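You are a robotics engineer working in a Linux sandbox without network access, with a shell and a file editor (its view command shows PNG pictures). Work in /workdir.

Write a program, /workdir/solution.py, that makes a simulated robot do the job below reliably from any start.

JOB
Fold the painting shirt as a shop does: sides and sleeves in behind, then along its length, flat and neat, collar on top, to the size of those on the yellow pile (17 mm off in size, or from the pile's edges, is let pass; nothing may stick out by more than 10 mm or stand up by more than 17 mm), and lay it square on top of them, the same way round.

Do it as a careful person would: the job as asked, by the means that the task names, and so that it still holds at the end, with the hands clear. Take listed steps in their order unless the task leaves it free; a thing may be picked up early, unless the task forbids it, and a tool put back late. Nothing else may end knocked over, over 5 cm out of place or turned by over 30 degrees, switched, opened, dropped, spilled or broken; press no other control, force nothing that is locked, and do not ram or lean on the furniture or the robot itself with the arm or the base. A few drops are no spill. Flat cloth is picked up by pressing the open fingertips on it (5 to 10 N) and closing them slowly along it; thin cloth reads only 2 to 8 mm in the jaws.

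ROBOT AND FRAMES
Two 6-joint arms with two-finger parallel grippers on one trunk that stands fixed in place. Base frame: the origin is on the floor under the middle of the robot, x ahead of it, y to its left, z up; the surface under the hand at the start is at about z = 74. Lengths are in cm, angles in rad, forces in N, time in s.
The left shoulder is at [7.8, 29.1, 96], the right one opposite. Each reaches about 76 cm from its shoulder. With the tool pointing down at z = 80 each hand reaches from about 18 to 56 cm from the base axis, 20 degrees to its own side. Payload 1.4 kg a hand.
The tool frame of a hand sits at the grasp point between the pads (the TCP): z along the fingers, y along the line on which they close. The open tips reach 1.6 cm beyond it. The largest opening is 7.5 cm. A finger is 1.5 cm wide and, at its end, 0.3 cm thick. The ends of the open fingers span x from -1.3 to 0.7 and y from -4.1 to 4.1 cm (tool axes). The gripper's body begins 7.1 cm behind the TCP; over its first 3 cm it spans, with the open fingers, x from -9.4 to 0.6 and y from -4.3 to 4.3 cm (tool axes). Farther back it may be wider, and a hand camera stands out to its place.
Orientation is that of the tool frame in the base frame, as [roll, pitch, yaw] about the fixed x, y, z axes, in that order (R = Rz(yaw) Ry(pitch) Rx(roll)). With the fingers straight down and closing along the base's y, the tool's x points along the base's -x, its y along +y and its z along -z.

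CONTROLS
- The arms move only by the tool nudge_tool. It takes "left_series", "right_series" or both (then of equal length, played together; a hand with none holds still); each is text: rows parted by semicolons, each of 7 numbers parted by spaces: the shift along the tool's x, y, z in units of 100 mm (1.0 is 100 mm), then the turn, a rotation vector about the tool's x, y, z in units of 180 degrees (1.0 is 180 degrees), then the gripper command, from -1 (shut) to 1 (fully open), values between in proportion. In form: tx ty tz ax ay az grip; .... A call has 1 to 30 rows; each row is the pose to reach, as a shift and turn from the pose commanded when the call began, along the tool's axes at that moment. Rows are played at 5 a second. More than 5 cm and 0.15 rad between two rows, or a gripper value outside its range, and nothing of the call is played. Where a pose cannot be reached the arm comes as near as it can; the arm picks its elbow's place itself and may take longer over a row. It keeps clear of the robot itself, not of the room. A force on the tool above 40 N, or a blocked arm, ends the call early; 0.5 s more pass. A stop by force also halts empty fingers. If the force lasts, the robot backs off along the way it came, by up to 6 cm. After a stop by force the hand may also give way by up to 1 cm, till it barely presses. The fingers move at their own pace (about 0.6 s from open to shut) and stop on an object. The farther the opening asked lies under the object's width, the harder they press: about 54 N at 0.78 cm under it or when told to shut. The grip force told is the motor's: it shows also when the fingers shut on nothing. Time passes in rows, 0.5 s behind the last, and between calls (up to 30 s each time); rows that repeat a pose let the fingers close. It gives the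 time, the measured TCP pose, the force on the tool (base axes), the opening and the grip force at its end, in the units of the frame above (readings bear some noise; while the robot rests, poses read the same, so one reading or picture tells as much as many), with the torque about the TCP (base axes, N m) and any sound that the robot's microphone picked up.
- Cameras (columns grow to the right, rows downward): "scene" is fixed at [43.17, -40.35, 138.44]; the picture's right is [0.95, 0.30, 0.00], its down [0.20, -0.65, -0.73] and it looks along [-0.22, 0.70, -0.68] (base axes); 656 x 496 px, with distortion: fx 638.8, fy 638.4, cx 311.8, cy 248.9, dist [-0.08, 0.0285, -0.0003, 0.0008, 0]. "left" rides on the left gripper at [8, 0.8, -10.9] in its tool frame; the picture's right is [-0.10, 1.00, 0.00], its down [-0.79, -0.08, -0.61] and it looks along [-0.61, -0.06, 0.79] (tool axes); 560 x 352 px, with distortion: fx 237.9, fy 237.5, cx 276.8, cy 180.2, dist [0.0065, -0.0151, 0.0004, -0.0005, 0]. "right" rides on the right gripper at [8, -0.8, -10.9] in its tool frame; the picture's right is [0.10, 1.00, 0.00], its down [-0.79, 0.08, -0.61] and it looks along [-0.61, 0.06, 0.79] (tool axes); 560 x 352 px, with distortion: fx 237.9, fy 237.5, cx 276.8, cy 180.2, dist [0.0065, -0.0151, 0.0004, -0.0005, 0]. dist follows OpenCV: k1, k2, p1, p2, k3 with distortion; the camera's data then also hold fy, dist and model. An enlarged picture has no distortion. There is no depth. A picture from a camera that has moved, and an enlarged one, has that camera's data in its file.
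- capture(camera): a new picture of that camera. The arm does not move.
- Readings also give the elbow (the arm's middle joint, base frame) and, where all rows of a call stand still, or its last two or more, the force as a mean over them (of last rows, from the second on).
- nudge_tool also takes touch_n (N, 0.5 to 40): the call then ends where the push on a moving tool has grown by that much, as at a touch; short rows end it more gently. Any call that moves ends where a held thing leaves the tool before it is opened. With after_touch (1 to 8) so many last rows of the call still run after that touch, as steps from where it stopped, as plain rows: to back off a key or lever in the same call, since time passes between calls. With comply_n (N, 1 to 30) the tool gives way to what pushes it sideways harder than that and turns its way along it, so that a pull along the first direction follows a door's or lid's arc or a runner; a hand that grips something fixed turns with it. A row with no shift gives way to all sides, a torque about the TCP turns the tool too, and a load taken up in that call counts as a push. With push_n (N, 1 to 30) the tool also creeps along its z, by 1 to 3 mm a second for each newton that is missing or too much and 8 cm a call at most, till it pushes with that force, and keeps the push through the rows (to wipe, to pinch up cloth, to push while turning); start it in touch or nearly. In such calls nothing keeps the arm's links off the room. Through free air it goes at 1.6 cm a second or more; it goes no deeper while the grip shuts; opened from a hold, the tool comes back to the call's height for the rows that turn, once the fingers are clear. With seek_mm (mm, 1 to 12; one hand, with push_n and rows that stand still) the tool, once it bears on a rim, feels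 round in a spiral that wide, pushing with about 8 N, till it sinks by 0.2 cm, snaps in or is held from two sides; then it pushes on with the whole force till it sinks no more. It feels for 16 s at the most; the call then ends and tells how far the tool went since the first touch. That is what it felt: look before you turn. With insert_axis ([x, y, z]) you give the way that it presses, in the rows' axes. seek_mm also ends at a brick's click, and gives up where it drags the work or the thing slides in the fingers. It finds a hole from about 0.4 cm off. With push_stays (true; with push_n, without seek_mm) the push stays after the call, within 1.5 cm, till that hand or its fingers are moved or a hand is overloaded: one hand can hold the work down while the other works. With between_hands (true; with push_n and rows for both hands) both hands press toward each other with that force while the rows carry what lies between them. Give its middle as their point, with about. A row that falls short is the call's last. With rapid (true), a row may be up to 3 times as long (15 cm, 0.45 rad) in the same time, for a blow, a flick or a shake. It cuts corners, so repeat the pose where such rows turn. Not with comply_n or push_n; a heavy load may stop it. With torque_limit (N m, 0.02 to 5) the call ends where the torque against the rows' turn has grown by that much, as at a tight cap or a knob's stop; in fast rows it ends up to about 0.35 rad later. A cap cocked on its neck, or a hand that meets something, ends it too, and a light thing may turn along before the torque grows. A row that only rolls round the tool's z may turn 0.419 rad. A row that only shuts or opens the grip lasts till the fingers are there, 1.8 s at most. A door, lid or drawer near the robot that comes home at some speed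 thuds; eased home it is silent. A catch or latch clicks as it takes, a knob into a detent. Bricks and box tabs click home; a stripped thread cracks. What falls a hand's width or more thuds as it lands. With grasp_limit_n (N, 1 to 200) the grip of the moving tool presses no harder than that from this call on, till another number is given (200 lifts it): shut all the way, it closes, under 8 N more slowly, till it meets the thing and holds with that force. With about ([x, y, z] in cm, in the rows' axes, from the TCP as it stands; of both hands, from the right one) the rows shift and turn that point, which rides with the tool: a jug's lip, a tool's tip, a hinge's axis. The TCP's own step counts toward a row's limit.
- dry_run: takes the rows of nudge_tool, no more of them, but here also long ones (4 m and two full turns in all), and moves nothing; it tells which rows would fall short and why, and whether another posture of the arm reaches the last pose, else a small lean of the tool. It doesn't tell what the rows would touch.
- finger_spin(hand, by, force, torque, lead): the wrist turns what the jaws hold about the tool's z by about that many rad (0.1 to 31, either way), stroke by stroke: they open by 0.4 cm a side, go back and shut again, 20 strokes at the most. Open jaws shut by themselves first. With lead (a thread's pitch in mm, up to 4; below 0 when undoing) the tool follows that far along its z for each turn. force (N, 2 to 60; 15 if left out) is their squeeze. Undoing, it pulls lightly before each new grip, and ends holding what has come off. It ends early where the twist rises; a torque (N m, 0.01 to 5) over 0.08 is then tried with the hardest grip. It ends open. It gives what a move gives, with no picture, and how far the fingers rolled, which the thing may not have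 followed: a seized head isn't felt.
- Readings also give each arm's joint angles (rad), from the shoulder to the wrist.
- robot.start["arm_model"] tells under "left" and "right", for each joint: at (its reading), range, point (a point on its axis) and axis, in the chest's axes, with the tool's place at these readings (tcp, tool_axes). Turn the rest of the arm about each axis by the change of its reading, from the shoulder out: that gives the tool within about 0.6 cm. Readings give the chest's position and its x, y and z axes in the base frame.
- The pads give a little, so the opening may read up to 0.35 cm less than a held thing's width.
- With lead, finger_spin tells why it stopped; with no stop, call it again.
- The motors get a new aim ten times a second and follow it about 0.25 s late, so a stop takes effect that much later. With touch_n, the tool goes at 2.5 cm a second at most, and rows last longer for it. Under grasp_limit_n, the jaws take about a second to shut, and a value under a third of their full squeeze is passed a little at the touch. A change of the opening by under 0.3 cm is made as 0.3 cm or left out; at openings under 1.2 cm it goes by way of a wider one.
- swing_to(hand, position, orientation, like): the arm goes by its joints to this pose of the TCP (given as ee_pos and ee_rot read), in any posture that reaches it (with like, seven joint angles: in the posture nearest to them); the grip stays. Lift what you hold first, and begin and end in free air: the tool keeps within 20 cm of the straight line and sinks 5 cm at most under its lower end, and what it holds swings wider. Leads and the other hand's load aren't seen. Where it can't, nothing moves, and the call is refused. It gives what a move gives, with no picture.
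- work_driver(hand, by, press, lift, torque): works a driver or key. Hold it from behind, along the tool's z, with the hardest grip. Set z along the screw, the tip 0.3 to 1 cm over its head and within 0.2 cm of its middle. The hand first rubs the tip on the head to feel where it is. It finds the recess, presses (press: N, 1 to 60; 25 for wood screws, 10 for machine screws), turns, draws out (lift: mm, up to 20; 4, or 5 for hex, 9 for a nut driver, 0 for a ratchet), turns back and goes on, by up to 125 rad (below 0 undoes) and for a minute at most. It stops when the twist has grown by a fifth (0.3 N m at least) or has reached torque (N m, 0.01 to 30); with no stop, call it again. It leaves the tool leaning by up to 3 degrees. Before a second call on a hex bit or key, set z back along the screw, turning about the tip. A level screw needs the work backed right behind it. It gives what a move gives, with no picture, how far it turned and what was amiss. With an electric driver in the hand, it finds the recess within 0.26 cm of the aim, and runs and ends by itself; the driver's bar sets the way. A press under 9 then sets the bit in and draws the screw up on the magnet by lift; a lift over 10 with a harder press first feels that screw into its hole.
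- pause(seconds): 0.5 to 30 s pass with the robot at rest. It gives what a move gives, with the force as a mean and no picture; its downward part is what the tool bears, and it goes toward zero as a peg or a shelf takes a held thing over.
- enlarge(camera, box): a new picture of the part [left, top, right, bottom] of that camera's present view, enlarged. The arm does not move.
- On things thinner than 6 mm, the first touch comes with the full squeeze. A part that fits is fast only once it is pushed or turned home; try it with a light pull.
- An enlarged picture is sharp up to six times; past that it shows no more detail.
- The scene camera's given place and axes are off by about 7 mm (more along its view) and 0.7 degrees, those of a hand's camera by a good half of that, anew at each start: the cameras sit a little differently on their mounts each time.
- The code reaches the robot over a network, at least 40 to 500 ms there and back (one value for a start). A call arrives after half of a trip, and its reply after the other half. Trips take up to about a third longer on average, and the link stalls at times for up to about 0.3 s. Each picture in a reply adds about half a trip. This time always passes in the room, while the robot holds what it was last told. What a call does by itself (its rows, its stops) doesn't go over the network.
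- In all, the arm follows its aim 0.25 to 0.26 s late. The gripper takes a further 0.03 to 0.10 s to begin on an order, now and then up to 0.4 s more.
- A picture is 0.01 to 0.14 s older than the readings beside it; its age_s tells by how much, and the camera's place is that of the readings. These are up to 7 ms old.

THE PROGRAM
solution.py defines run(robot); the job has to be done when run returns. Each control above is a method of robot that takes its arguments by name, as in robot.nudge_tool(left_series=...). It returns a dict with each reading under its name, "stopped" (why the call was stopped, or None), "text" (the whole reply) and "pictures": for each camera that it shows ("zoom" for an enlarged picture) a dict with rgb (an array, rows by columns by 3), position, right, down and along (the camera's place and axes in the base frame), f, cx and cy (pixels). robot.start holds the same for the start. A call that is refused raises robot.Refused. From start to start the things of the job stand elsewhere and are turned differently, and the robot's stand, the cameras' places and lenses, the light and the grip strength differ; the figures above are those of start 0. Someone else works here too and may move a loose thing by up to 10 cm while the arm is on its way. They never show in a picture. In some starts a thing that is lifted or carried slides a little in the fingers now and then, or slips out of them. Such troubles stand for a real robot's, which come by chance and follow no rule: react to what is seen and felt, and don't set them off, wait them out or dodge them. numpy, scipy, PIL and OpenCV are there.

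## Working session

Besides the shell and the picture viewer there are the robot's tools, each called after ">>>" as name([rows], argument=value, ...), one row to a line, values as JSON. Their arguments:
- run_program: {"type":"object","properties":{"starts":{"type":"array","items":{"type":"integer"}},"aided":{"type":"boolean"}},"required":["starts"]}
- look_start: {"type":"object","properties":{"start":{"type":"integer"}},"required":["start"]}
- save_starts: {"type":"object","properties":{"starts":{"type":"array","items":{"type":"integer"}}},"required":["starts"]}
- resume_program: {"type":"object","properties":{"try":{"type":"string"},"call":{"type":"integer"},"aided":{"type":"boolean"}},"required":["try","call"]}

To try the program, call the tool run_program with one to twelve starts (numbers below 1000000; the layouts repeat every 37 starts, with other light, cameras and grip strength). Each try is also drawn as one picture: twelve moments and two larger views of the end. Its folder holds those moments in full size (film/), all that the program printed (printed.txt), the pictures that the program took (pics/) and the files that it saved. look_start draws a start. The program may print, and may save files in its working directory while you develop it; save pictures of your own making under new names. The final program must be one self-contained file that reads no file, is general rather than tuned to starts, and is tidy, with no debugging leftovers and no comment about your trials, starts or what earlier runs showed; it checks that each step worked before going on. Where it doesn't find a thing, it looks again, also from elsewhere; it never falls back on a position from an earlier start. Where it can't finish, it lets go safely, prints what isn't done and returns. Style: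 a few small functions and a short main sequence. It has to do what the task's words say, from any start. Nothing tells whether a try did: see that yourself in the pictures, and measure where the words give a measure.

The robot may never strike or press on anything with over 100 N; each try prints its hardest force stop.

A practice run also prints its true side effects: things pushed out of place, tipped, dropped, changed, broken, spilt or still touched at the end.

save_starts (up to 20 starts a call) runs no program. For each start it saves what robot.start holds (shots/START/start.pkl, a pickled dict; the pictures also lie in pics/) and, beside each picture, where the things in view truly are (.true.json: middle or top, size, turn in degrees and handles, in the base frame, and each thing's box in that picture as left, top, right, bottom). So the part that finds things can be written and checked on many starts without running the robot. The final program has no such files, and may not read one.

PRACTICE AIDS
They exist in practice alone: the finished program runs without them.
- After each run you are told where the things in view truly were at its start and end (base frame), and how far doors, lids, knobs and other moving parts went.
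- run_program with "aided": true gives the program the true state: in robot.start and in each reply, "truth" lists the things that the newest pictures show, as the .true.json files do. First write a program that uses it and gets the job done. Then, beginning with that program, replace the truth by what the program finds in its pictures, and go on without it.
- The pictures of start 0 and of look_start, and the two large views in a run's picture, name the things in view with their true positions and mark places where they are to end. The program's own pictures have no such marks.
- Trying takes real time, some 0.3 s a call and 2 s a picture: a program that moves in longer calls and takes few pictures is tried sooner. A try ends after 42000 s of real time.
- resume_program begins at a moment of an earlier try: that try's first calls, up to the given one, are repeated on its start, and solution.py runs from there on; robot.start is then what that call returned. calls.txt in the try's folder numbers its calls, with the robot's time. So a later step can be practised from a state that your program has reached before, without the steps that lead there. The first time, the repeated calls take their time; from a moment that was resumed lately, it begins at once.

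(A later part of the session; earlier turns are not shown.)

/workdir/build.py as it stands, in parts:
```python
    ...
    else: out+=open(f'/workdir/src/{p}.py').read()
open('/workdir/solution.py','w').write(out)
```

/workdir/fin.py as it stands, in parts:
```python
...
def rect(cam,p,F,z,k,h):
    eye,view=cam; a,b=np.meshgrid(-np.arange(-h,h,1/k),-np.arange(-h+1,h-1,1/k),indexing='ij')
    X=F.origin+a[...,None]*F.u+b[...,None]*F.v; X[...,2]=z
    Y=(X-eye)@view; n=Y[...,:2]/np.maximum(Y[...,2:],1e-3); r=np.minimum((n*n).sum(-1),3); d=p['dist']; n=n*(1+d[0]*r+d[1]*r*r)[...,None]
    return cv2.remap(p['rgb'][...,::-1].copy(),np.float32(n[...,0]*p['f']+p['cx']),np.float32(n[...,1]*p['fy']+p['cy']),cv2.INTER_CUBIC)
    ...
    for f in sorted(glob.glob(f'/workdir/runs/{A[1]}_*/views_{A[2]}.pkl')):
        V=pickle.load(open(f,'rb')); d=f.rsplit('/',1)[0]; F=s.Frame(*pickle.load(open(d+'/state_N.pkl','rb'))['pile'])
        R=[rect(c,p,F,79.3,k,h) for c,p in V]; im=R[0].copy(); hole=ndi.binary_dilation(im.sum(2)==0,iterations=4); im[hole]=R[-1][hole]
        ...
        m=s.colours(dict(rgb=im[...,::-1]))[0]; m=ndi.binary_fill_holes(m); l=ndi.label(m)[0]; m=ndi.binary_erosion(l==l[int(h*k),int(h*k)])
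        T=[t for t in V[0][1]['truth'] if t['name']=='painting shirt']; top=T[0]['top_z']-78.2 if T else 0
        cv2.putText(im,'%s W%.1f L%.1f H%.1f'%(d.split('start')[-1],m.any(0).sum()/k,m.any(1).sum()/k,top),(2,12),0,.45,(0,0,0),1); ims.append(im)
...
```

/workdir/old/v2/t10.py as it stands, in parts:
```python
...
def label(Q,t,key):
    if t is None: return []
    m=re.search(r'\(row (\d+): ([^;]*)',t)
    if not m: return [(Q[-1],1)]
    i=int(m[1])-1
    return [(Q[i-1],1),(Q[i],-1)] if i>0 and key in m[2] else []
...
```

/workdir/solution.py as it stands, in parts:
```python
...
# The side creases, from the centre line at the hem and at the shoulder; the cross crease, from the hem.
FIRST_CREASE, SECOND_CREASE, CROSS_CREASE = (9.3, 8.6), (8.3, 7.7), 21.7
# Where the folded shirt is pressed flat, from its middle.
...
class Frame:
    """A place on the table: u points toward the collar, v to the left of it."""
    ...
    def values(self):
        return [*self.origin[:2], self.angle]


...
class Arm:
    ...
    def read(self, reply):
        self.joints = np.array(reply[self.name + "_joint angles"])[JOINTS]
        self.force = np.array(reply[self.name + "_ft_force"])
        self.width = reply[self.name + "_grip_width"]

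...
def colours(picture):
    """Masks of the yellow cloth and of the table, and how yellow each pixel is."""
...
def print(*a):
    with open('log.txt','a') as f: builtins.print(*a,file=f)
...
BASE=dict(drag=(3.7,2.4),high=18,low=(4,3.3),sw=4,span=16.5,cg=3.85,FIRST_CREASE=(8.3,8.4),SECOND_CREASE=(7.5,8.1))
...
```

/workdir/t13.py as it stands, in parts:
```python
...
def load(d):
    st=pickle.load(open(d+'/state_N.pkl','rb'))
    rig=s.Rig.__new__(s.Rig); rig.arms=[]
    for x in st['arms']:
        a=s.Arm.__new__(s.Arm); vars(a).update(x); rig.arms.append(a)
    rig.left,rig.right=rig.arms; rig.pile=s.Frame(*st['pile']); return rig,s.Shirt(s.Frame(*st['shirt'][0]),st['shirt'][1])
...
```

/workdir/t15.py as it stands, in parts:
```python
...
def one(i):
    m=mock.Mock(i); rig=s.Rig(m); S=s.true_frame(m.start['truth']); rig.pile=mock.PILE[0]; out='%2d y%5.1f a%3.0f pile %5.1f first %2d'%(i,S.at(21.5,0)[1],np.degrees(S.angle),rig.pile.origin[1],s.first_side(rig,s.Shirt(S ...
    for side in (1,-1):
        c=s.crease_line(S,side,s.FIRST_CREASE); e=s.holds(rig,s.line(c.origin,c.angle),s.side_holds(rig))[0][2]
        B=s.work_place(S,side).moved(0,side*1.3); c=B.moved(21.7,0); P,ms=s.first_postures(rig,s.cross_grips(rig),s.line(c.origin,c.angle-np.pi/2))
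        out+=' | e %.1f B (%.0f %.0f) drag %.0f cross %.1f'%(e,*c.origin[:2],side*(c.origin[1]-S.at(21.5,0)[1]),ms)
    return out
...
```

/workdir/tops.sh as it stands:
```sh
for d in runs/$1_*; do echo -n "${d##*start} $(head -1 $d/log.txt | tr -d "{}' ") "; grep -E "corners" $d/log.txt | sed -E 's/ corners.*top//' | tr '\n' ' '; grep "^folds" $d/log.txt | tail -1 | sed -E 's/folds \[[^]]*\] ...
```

View /workdir/pics/ALL.png

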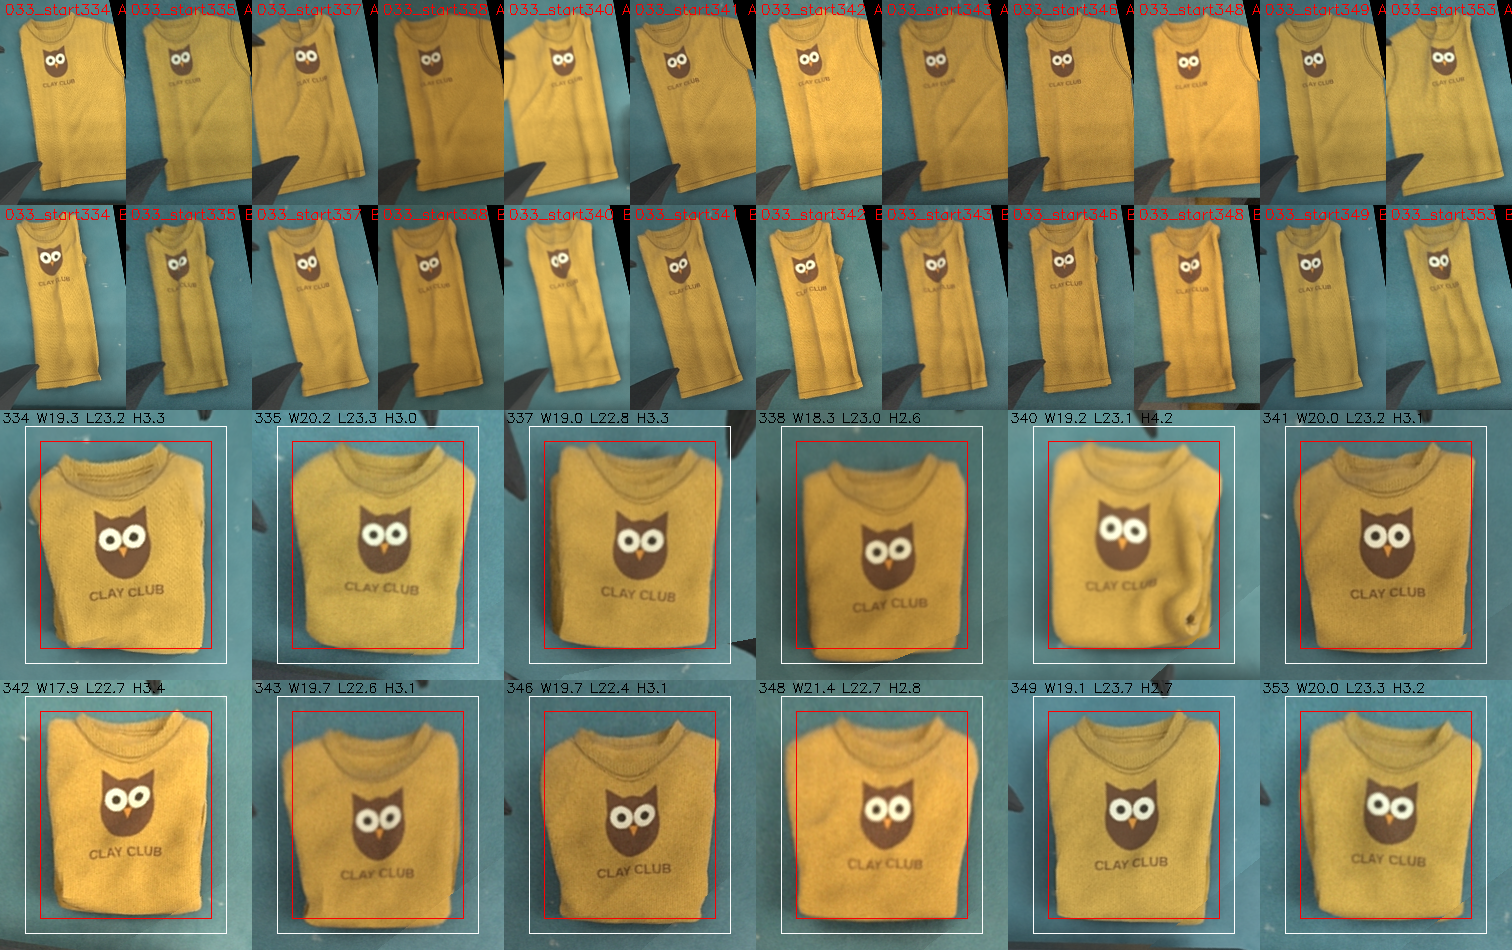

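```bash
cd /workdir && mkdir -p old/v7 && cp src/*.py old/v7/ && cat > reg.py <<'P'
import sys,glob,pickle,cv2,numpy as np,re
import solution as s
from fin import rect
from scipy import ndimage as ndi
k,h=9,15
for run in sys.argv[1:]:
  for d in sorted(glob.glob(f'/workdir/runs/{run}_*')):
    try:
        V=pickle.load(open(d+'/views_E.pkl','rb')); F=s.Frame(*pickle.load(open(d+'/state_N.pkl','rb'))['pile'])
    except Exception: continue
    log=open(d+'/log.txt').read(); sol=open(d+'/solution.py').read()
    B=eval(re.search(r'^BASE=(.*)$',sol,re.M)[1]); B.update(eval(log.split('\n')[0]) or {})
    st=pickle.load(open(d+'/state_N.pkl','rb')); folds=st['shirt'][1]
    R=[rect(c,p,F,79.3,k,h) for c,p in V]; im=R[0].copy(); hole=ndi.binary_dilation(im.sum(2)==0,iterations=4); im[hole]=R[-1][hole]
    m=s.colours(dict(rgb=im[...,::-1]))[0]; m=ndi.binary_fill_holes(m); l=ndi.label(m)[0]; m=ndi.binary_erosion(l==l[int(h*k),int(h*k)])
    T=[t for t in V[0][1]['truth'] if t['name']=='painting shirt']; top=T[0]['top_z']-78.2 if T else 0
    f=list(folds.values())
    print(d[-12:].replace('start',''),'lay',int(d.split('start')[-1])%37,'cg',B.get('cg'),B.get('FIRST_CREASE'),B.get('SECOND_CREASE'),'first %2d'%list(folds)[0],np.round(f,1).tolist(),'hem %.1f sh %.1f'%tuple(f[0]+f[1]),'pile %.0f %.0f'%tuple(F.origin[:2]),'W %.1f L %.1f H %.1f'%(m.any(0).sum()/k,m.any(1).sum()/k,top))
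P
OMP_NUM_THREADS=1 python reg.py 028 029 030 031 032 033
```

```text
028_148 lay 0 cg None (8.9, 8.6) (7.9, 7.7) first  1 [[9.3, 9.2], [8.0, 7.1]] hem 17.3 sh 16.3 pile 36 -24 W 19.1 L 22.6 H 2.7
028_152 lay 4 cg None (8.9, 8.6) (7.9, 7.7) first  1 [[7.4, 7.9], [8.5, 7.2]] hem 15.9 sh 15.1 pile 37 -29 W 19.6 L 23.3 H 3.8
028_154 lay 6 cg None (8.9, 8.6) (7.9, 7.7) first  1 [[7.7, 8.7], [10.6, 6.7]] hem 18.3 sh 15.4 pile 43 -29 W 18.4 L 22.3 H 3.5
028_159 lay 11 cg None (8.9, 8.6) (7.9, 7.7) first  1 [[9.0, 7.4], [8.8, 7.8]] hem 17.8 sh 15.1 pile 47 -22 W 20.1 L 22.4 H 3.2
028_160 lay 12 cg None (8.9, 8.6) (7.9, 7.7) first  1 [[8.1, 8.6], [9.2, 7.2]] hem 17.3 sh 15.8 pile 43 -30 W 18.3 L 22.9 H 2.9
028_162 lay 14 cg None (8.9, 8.6) (7.9, 7.7) first  1 [[9.5, 8.4], [8.4, 7.4]] hem 17.9 sh 15.9 pile 47 -25 W 20.0 L 22.9 H 3.1
028_166 lay 18 cg None (8.9, 8.6) (7.9, 7.7) first  1 [[10.6, 7.4], [7.1, 6.5]] hem 17.7 sh 13.9 pile 45 -26 W 19.1 L 23.0 H 3.3
028_169 lay 21 cg None (8.9, 8.6) (7.9, 7.7) first  1 [[10.8, 6.7], [6.6, 8.6]] hem 17.4 sh 15.3 pile 38 -31 W 19.9 L 23.4 H 3.2
028_170 lay 22 cg None (8.9, 8.6) (7.9, 7.7) first  1 [[8.8, 7.1], [8.4, 5.9]] hem 17.2 sh 13.0 pile 36 -25 W 18.9 L 22.9 H 3.8
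028_176 lay 28 cg None (8.9, 8.6) (7.9, 7.7) first  1 [[10.9, 7.8], [7.3, 7.7]] hem 18.1 sh 15.5 pile 34 -30 W 18.9 L 22.4 H 3.2
028_181 lay 33 cg None (8.9, 8.6) (7.9, 7.7) first  1 [[6.9, 7.2], [9.6, 7.2]] hem 16.5 sh 14.5 pile 35 -31 W 17.6 L 23.3 H 3.3
028_184 lay 36 cg None (8.9, 8.6) (7.9, 7.7) first  1 [[11.0, 9.2], [6.9, 7.8]] hem 18.0 sh 16.9 pile 39 -31 W 20.1 L 22.7 H 3.5
029_188 lay 3 cg None (8.9, 8.6) (7.9, 7.7) first  1 [[8.5, 7.4], [8.4, 8.1]] hem 16.9 sh 15.5 pile 38 -31 W 18.7 L 23.0 H 3.1
029_189 lay 4 cg None (8.9, 8.6) (7.9, 7.7) first  1 [[9.4, 9.0], [8.9, 6.3]] hem 18.3 sh 15.3 pile 38 -29 W 19.1 L 22.1 H 3.6
029_191 lay 6 cg None (8.9, 8.6) (7.9, 7.7) first  1 [[10.6, 7.9], [7.2, 7.6]] hem 17.8 sh 15.4 pile 43 -30 W 18.8 L 22.8 H 2.8
029_196 lay 11 cg None (8.9, 8.6) (7.9, 7.7) first  1 [[8.6, 8.7], [9.1, 7.4]] hem 17.7 sh 16.1 pile 46 -22 W 20.2 L 22.7 H 2.7
029_197 lay 12 cg None (8.9, 8.6) (7.9, 7.7) first  1 [[8.6, 8.4], [9.2, 7.0]] hem 17.8 sh 15.3 pile 44 -29 W 20.2 L 23.0 H 2.9
029_199 lay 14 cg None (8.9, 8.6) (7.9, 7.7) first  1 [[7.1, 9.3], [9.5, 6.0]] hem 16.6 sh 15.2 pile 48 -25 W 17.8 L 23.3 H 3.1
029_203 lay 18 cg None (8.9, 8.6) (7.9, 7.7) first  1 [[8.7, 7.6], [8.4, 7.9]] hem 17.1 sh 15.4 pile 45 -26 W 20.0 L 22.8 H 2.8
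029_206 lay 21 cg None (8.9, 8.6) (7.9, 7.7) first  1 [[12.1, 7.7], [6.6, 7.6]] hem 18.7 sh 15.3 pile 38 -31 W 20.4 L 23.0 H 3.2
029_207 lay 22 cg None (8.9, 8.6) (7.9, 7.7) first  1 [[8.0, 8.8], [9.8, 5.9]] hem 17.8 sh 14.8 pile 36 -26 W 20.0 L 22.8 H 3.9
029_213 lay 28 cg None (8.9, 8.6) (7.9, 7.7) first  1 [[10.4, 7.8], [7.6, 6.8]] hem 18.0 sh 14.7 pile 35 -31 W 18.7 L 23.0 H 2.9
029_218 lay 33 cg None (8.9, 8.6) (7.9, 7.7) first  1 [[8.2, 7.5], [9.4, 7.2]] hem 17.7 sh 14.7 pile 35 -31 W 18.9 L 22.4 H 3.0
029_221 lay 36 cg None (8.9, 8.6) (7.9, 7.7) first  1 [[9.3, 8.5], [8.8, 6.6]] hem 18.1 sh 15.1 pile 40 -31 W 20.3 L 23.1 H 3.2
030_225 lay 3 cg 4 (8.2, 8.3) (7.2, 8.3) first  1 [[8.0, 7.4], [7.5, 8.4]] hem 15.6 sh 15.8 pile 38 -30 W 20.0 L 22.9 H 3.5
030_226 lay 4 cg 4 (8.2, 8.3) (7.2, 8.3) first  1 [[9.0, 7.3], [7.0, 8.3]] hem 16.0 sh 15.6 pile 37 -29 W 20.4 L 23.0 H 3.6
030_228 lay 6 cg 4 (8.2, 8.3) (7.2, 8.3) first  1 [[9.6, 7.5], [7.7, 7.8]] hem 17.2 sh 15.4 pile 43 -30 W 17.8 L 22.7 H 3.0
030_233 lay 11 cg 5 (8.2, 8.3) (7.2, 8.3) first  1 [[9.2, 7.3], [7.7, 8.0]] hem 16.9 sh 15.3 pile 47 -21 W 21.2 L 22.4 H 2.8
030_234 lay 12 cg 5 (8.2, 8.3) (7.2, 8.3) first  1 [[8.4, 8.6], [7.4, 8.4]] hem 15.8 sh 17.1 pile 43 -26 W 21.7 L 23.7 H 2.9
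030_236 lay 14 cg 4 (8.2, 8.3) (7.2, 8.3) first  1 [[9.2, 7.0], [7.1, 7.9]] hem 16.3 sh 14.9 pile 47 -25 W 17.7 L 22.3 H 2.9
030_240 lay 18 cg 4 (8.2, 8.3) (7.2, 8.3) first  1 [[8.5, 9.1], [9.2, 7.8]] hem 17.8 sh 16.9 pile 45 -26 W 19.1 L 22.4 H 3.0
030_243 lay 21 cg 4 (8.2, 8.3) (7.2, 8.3) first  1 [[9.4, 7.2], [7.9, 7.2]] hem 17.3 sh 14.4 pile 38 -31 W 18.7 L 23.1 H 2.9
030_244 lay 22 cg 4 (8.2, 8.3) (7.2, 8.3) first  1 [[8.0, 8.9], [8.5, 6.2]] hem 16.5 sh 15.1 pile 36 -26 W 18.9 L 23.0 H 3.2
030_250 lay 28 cg 5 (8.2, 8.3) (7.2, 8.3) first  1 [[9.9, 9.5], [7.1, 7.3]] hem 17.0 sh 16.7 pile 35 -31 W 20.9 L 22.2 H 2.7
030_255 lay 33 cg 5 (8.2, 8.3) (7.2, 8.3) first  1 [[7.8, 8.4], [7.7, 7.9]] hem 15.5 sh 16.3 pile 34 -28 W 20.2 L 21.8 H 2.8
030_258 lay 36 cg 5 (8.2, 8.3) (7.2, 8.3) first  1 [[7.0, 7.8], [8.4, 8.2]] hem 15.5 sh 16.0 pile 39 -31 W 20.3 L 23.0 H 2.9
031_262 lay 3 cg 5 (8.4, 7.8) (7.6, 7.4) first  1 [[8.4, 7.6], [8.9, 7.1]] hem 17.4 sh 14.7 pile 38 -28 W 21.3 L 23.2 H 3.8
031_263 lay 4 cg 5 (8.4, 7.8) (7.6, 7.4) first  1 [[10.1, 7.0], [7.3, 7.5]] hem 17.4 sh 14.5 pile 34 -23 W 20.7 L 23.0 H 2.9
031_265 lay 6 cg 5.8 (8.4, 7.8) (7.6, 7.4) first  1 [[9.0, 8.6], [8.3, 6.4]] hem 17.3 sh 15.0 pile 42 -26 W 21.3 L 23.1 H 2.9
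031_270 lay 11 cg 5 (8.4, 7.8) (7.6, 7.4) first  1 [[10.0, 8.6], [8.3, 6.6]] hem 18.2 sh 15.2 pile 46 -22 W 21.1 L 22.4 H 3.1
031_271 lay 12 cg 5 (8.4, 7.8) (7.6, 7.4) first  1 [[8.7, 9.6], [9.3, 6.5]] hem 18.0 sh 16.1 pile 43 -29 W 21.4 L 22.1 H 2.8
031_273 lay 14 cg 5.8 (8.4, 7.8) (7.6, 7.4) first  1 [[10.7, 8.7], [6.3, 7.6]] hem 17.0 sh 16.2 pile 48 -22 W 21.6 L 23.1 H 3.3
031_277 lay 18 cg 5 (8.4, 7.8) (7.6, 7.4) first  1 [[9.8, 7.2], [7.8, 7.3]] hem 17.6 sh 14.5 pile 44 -26 W 20.4 L 22.3 H 3.1
031_280 lay 21 cg 5 (8.4, 7.8) (7.6, 7.4) first  1 [[8.6, 7.5], [9.0, 6.7]] hem 17.6 sh 14.2 pile 38 -31 W 20.8 L 22.7 H 3.0
031_281 lay 22 cg 5 (8.4, 7.8) (7.6, 7.4) first  1 [[8.7, 9.3], [9.2, 5.0]] hem 17.9 sh 14.2 pile 35 -28 W 20.6 L 22.8 H 3.1
031_287 lay 28 cg 5.8 (8.4, 7.8) (7.6, 7.4) first  1 [[9.2, 9.7], [9.0, 6.8]] hem 18.2 sh 16.5 pile 35 -30 W 21.4 L 22.4 H 2.8
031_292 lay 33 cg 5 (8.4, 7.8) (7.6, 7.4) first  1 [[9.4, 9.1], [7.8, 6.5]] hem 17.2 sh 15.6 pile 35 -31 W 21.2 L 23.0 H 2.7
031_295 lay 36 cg 5.8 (8.4, 7.8) (7.6, 7.4) first  1 [[8.9, 7.4], [7.5, 7.3]] hem 16.5 sh 14.7 pile 39 -29 W 20.3 L 22.4 H 2.9
032_299 lay 3 cg 3.8 (8.3, 8.4) (7.5, 8.2) first  1 [[8.9, 7.7], [8.0, 8.5]] hem 16.8 sh 16.2 pile 38 -31 W 19.6 L 23.1 H 2.8
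032_300 lay 4 cg 3.8 (8.3, 8.4) (7.5, 8.2) first  1 [[9.2, 6.9], [7.5, 8.0]] hem 16.8 sh 14.9 pile 38 -29 W 20.9 L 22.8 H 4.1
032_302 lay 6 cg 3.2 (8.3, 8.4) (7.5, 8.2) first  1 [[7.9, 7.0], [8.1, 8.3]] hem 15.9 sh 15.4 pile 43 -29 W 17.9 L 22.1 H 3.3
032_307 lay 11 cg 3.2 (8.3, 8.4) (7.5, 8.2) first  1 [[6.1, 8.6], [10.5, 7.2]] hem 16.6 sh 15.8 pile 46 -22 W 19.7 L 23.4 H 3.1
032_308 lay 12 cg 3.2 (8.3, 8.4) (7.5, 8.2) first  1 [[9.2, 7.9], [7.5, 8.1]] hem 16.7 sh 16.0 pile 43 -29 W 20.2 L 23.2 H 3.5
032_310 lay 14 cg 3.8 (8.3, 8.4) (7.5, 8.2) first  1 [[8.7, 8.5], [7.6, 7.6]] hem 16.3 sh 16.1 pile 48 -25 W 18.9 L 23.0 H 3.4
032_314 lay 18 cg 3.8 (8.3, 8.4) (7.5, 8.2) first  1 [[5.9, 7.1], [10.5, 7.2]] hem 16.4 sh 14.3 pile 45 -26 W 18.9 L 22.6 H 3.1
032_317 lay 21 cg 3.8 (8.3, 8.4) (7.5, 8.2) first  1 [[8.5, 8.3], [8.3, 7.9]] hem 16.8 sh 16.2 pile 38 -31 W 19.1 L 23.0 H 2.8
032_318 lay 22 cg 3.8 (8.3, 8.4) (7.5, 8.2) first  1 [[10.4, 8.0], [6.8, 7.1]] hem 17.2 sh 15.2 pile 35 -29 W 18.8 L 22.4 H 2.8
032_324 lay 28 cg 3.2 (8.3, 8.4) (7.5, 8.2) first  1 [[8.4, 7.9], [9.9, 7.9]] hem 18.3 sh 15.8 pile 35 -31 W 18.4 L 23.1 H 3.4
032_329 lay 33 cg 3.2 (8.3, 8.4) (7.5, 8.2) first  1 [[7.5, 7.4], [8.2, 7.9]] hem 15.7 sh 15.3 pile 35 -31 W 19.6 L 23.0 H 2.8
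032_332 lay 36 cg 3.2 (8.3, 8.4) (7.5, 8.2) first  1 [[7.6, 7.7], [8.9, 7.0]] hem 16.6 sh 14.7 pile 40 -31 W 17.3 L 22.8 H 3.3
033_334 lay 1 cg 3.85 (8.3, 8.4) (7.5, 8.1) first  1 [[7.5, 7.1], [8.8, 7.8]] hem 16.3 sh 14.9 pile 41 -28 W 19.3 L 23.2 H 3.3
033_335 lay 2 cg 3.85 (8.3, 8.4) (7.5, 8.1) first  1 [[7.4, 6.9], [8.4, 7.1]] hem 15.9 sh 14.1 pile 30 -34 W 20.2 L 23.3 H 3.0
033_337 lay 4 cg 3.85 (8.3, 8.4) (7.5, 8.1) first -1 [[8.8, 6.8], [7.5, 8.5]] hem 16.2 sh 15.2 pile 38 -29 W 19.0 L 22.6 H 3.3
033_338 lay 5 cg 3.85 (8.3, 8.4) (7.5, 8.1) first  1 [[10.3, 7.5], [6.8, 8.2]] hem 17.0 sh 15.7 pile 42 -30 W 18.1 L 23.0 H 2.6
033_340 lay 7 cg 3.85 (8.3, 8.4) (7.5, 8.1) first -1 [[8.8, 8.1], [7.2, 7.6]] hem 16.0 sh 15.7 pile 32 -22 W 19.0 L 22.9 H 4.2
033_341 lay 8 cg 3.85 (8.3, 8.4) (7.5, 8.1) first  1 [[7.6, 8.3], [8.2, 7.8]] hem 15.7 sh 16.1 pile 38 -30 W 20.0 L 23.2 H 3.1
033_342 lay 9 cg 3.85 (8.3, 8.4) (7.5, 8.1) first  1 [[7.4, 7.4], [8.0, 7.5]] hem 15.4 sh 15.0 pile 31 -24 W 17.9 L 22.7 H 3.4
033_343 lay 10 cg 3.85 (8.3, 8.4) (7.5, 8.1) first  1 [[8.9, 7.8], [7.4, 7.7]] hem 16.3 sh 15.5 pile 36 -29 W 19.7 L 22.6 H 3.1
033_346 lay 13 cg 3.85 (8.3, 8.4) (7.5, 8.1) first  1 [[9.3, 7.7], [7.3, 7.8]] hem 16.6 sh 15.5 pile 36 -32 W 19.7 L 22.4 H 3.1
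033_348 lay 15 cg 3.85 (8.3, 8.4) (7.5, 8.1) first  1 [[9.2, 9.5], [7.9, 7.6]] hem 17.1 sh 17.1 pile 51 -22 W 21.4 L 22.7 H 2.8
033_349 lay 16 cg 3.85 (8.3, 8.4) (7.5, 8.1) first  1 [[9.0, 7.5], [7.1, 8.3]] hem 16.2 sh 15.8 pile 29 -32 W 19.0 L 23.6 H 2.7
033_353 lay 20 cg 3.85 (8.3, 8.4) (7.5, 8.1) first -1 [[9.9, 7.2], [6.0, 8.0]] hem 15.8 sh 15.2 pile 35 -31 W 20.0 L 23.0 H 3.2
```

```bash
cd /workdir && cat seq.py; OMP_NUM_THREADS=1 python seq.py 033_start340 029_start207 028_start170 032_start300 033_start348; cat runs/033_start340/log.txt | cut -c1-200
```

```text
"seq.py dirs...: B, L, C, E views of these tries side by side"
import sys,pickle,cv2,numpy as np, solution as s
from fin import rect
rows=[]
for d in sys.argv[1:]:
    d='runs/'+d; st=pickle.load(open(d+'/state_N.pkl','rb')); F=s.Frame(*st['pile']); S=s.Frame(*st['shirt'][0]); L=lambda t:pickle.load(open(d+'/views_%s.pkl'%t,'rb'))
    k=10; h=15
    ims=[rect(*L('B')[-1],S.moved(22,0),75,6,25)[:,70:220],L('L')[0][1]['rgb'][:300,60:500,::-1]]+[rect(*L(t)[i],F,79.8,k,h) for t,i in (('L',0),('C',0),('E',0))]
    for im in ims[2:]: cv2.rectangle(im,(int((h-1-9.45)*k),int((h-11.45)*k)),(int((h-1+9.45)*k),int((h+11.45)*k)),(0,0,255))
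    r=np.hstack(ims); cv2.putText(r,d,(2,12),0,.5,(0,0,255)); rows.append(r)
cv2.imwrite('pics/T.png',np.vstack(rows))
{}
travel via left [-0.52 -0.29  2.09  1.24  0.83  1.4 ] [-0.47  0.31  2.4   0.39  0.61  1.7 ]
left [-0.5, 1.1, -0.3, 0.5, -0.4, -0.3, 0.0, 0.2, 0.3, 0.3, -0.1, 0.1, 1.1, -0.7, 0.1, 1.3, -0.7, 0.2, 0.1, -0.4, 0.6, -0.2, -1.1, -0.3]
right [-0.5, 0.7, -0.2, 0.5, -0.6, -1.5, -0.0, -0.2, 0.1, -0.7, 0.5, -0.1, 0.1, -1.5, 0.2, -0.3, -1.6, 0.0, 0.0, -0.3, -0.5, -0.4, -1.3, -0.5]
miss [0.3, 0.2, 0.1, 0.2, 0.5, 0.5, 0.2, 0.1, 0.3, 0.2, 0.3, 0.3, 0.2, 0.3, 0.4, 0.2, 0.2, 0.1, 0.5] 0.36
pile P (31.8 -22.3 -1) miss 0.12 err (-1.0 -0.5 0) lower (1.0 0.2 -3)
pile P (32.4 -22.1 -1) miss 0.12 err (-0.4 -0.3 0) lower (1.0 0.2 -3)
plan 3 1.4 1.8 6 1.3 gap 2.7
changed 0
press left 8.00 -0.0 14.8 right 8.00 -0.0 6.2
shut 61.0 left 0.31 [ 0.  0. -0.] right 0.31 [-0.1 -0.1  0. ]
held [(0.29, [-0.6, 0.1, -0.1]), (0.31, [0.4, 0.0, -0.2])]
folds [22.1 -2. ] 11.9 [-1] [7.4 8.6] eyes [33.4  0.1] [-0.9 -0.4  0.   0.6]
A corners [[1.4, 17.1], [1.9, -0.1], [34.7, 4.9], [35.3, 24.9], [43.7, 0.6]] top 76.1
plan 2 0.9 1.4 9 1.1 gap 4.9
changed 0
press left 8.00 0.0 14.8 right 8.00 0.0 5.3
press left 8.00 0.0 16.1 right 10.70 -0.1 8.3
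shut 97.3 left 0.29 [0.1 0.  0.1] right 0.31 [-0.3 -0.3 -0.1]
held [(0.29, [-0.4, -0.3, -0.2]), (0.31, [0.4, 0.1, -0.1])]
folds [21.9  2.4] 10.5 [-1, 1] [8.8 8.1 7.2 7.6] eyes [33.1  0. ] [-1.4 -0.4  0.1  0.7]
B corners [[1.4, -0.9], [0.3, -3.2], [34.1, 4.8], [35.6, -4.9], [42.9, -0.0]] top 76.8
pile N (32.4 -22.2 -0) miss 0.09 err (-0.4 -0.4 1) lower (1.0 0.2 -3)
N ends at 119.5
plan 1 0.2 0.3 12 0.2 gap 7.4
plan 1 1.2 1.2 0 0.2 gap 2.2
changed 0
press left 10.00 0.3 14.3 right 10.00 -0.0 12.2
STOP stopped in row 9 (left hand): the held thing left the tool; the commanded pose is now the  [(1.27, [-0.5, 0.4, 2.3]), (1.01, [-1.4, -1.3, 2.4])]
shut 136.0 left 0.62 [ 0.1 -0.4  0.4] right 0.65 [-0.5  0.4  0.1]
held [(0.62, [-0.1, -0.5, -0.0]), (0.62, [-0.1, -0.0, -0.1])]
owl [-0.3  0.   1.5]
owl [0.7 1.1 1.6]
C corners [[7.0, 1.8], [8.4, -3.5], [2.8, 3.1], [4.0, -5.1], [10.1, 0.2]] top 82.9
plan 1 0.0 0.0 14 0.0 gap False
inspect [-0.1  0.2  0.8]
E corners [[8.2, 1.7], [8.7, -3.8], [2.8, 3.2], [4.8, -4.9], [11.5, 0.4]] top 82.4
real 1434.7880885601044
```

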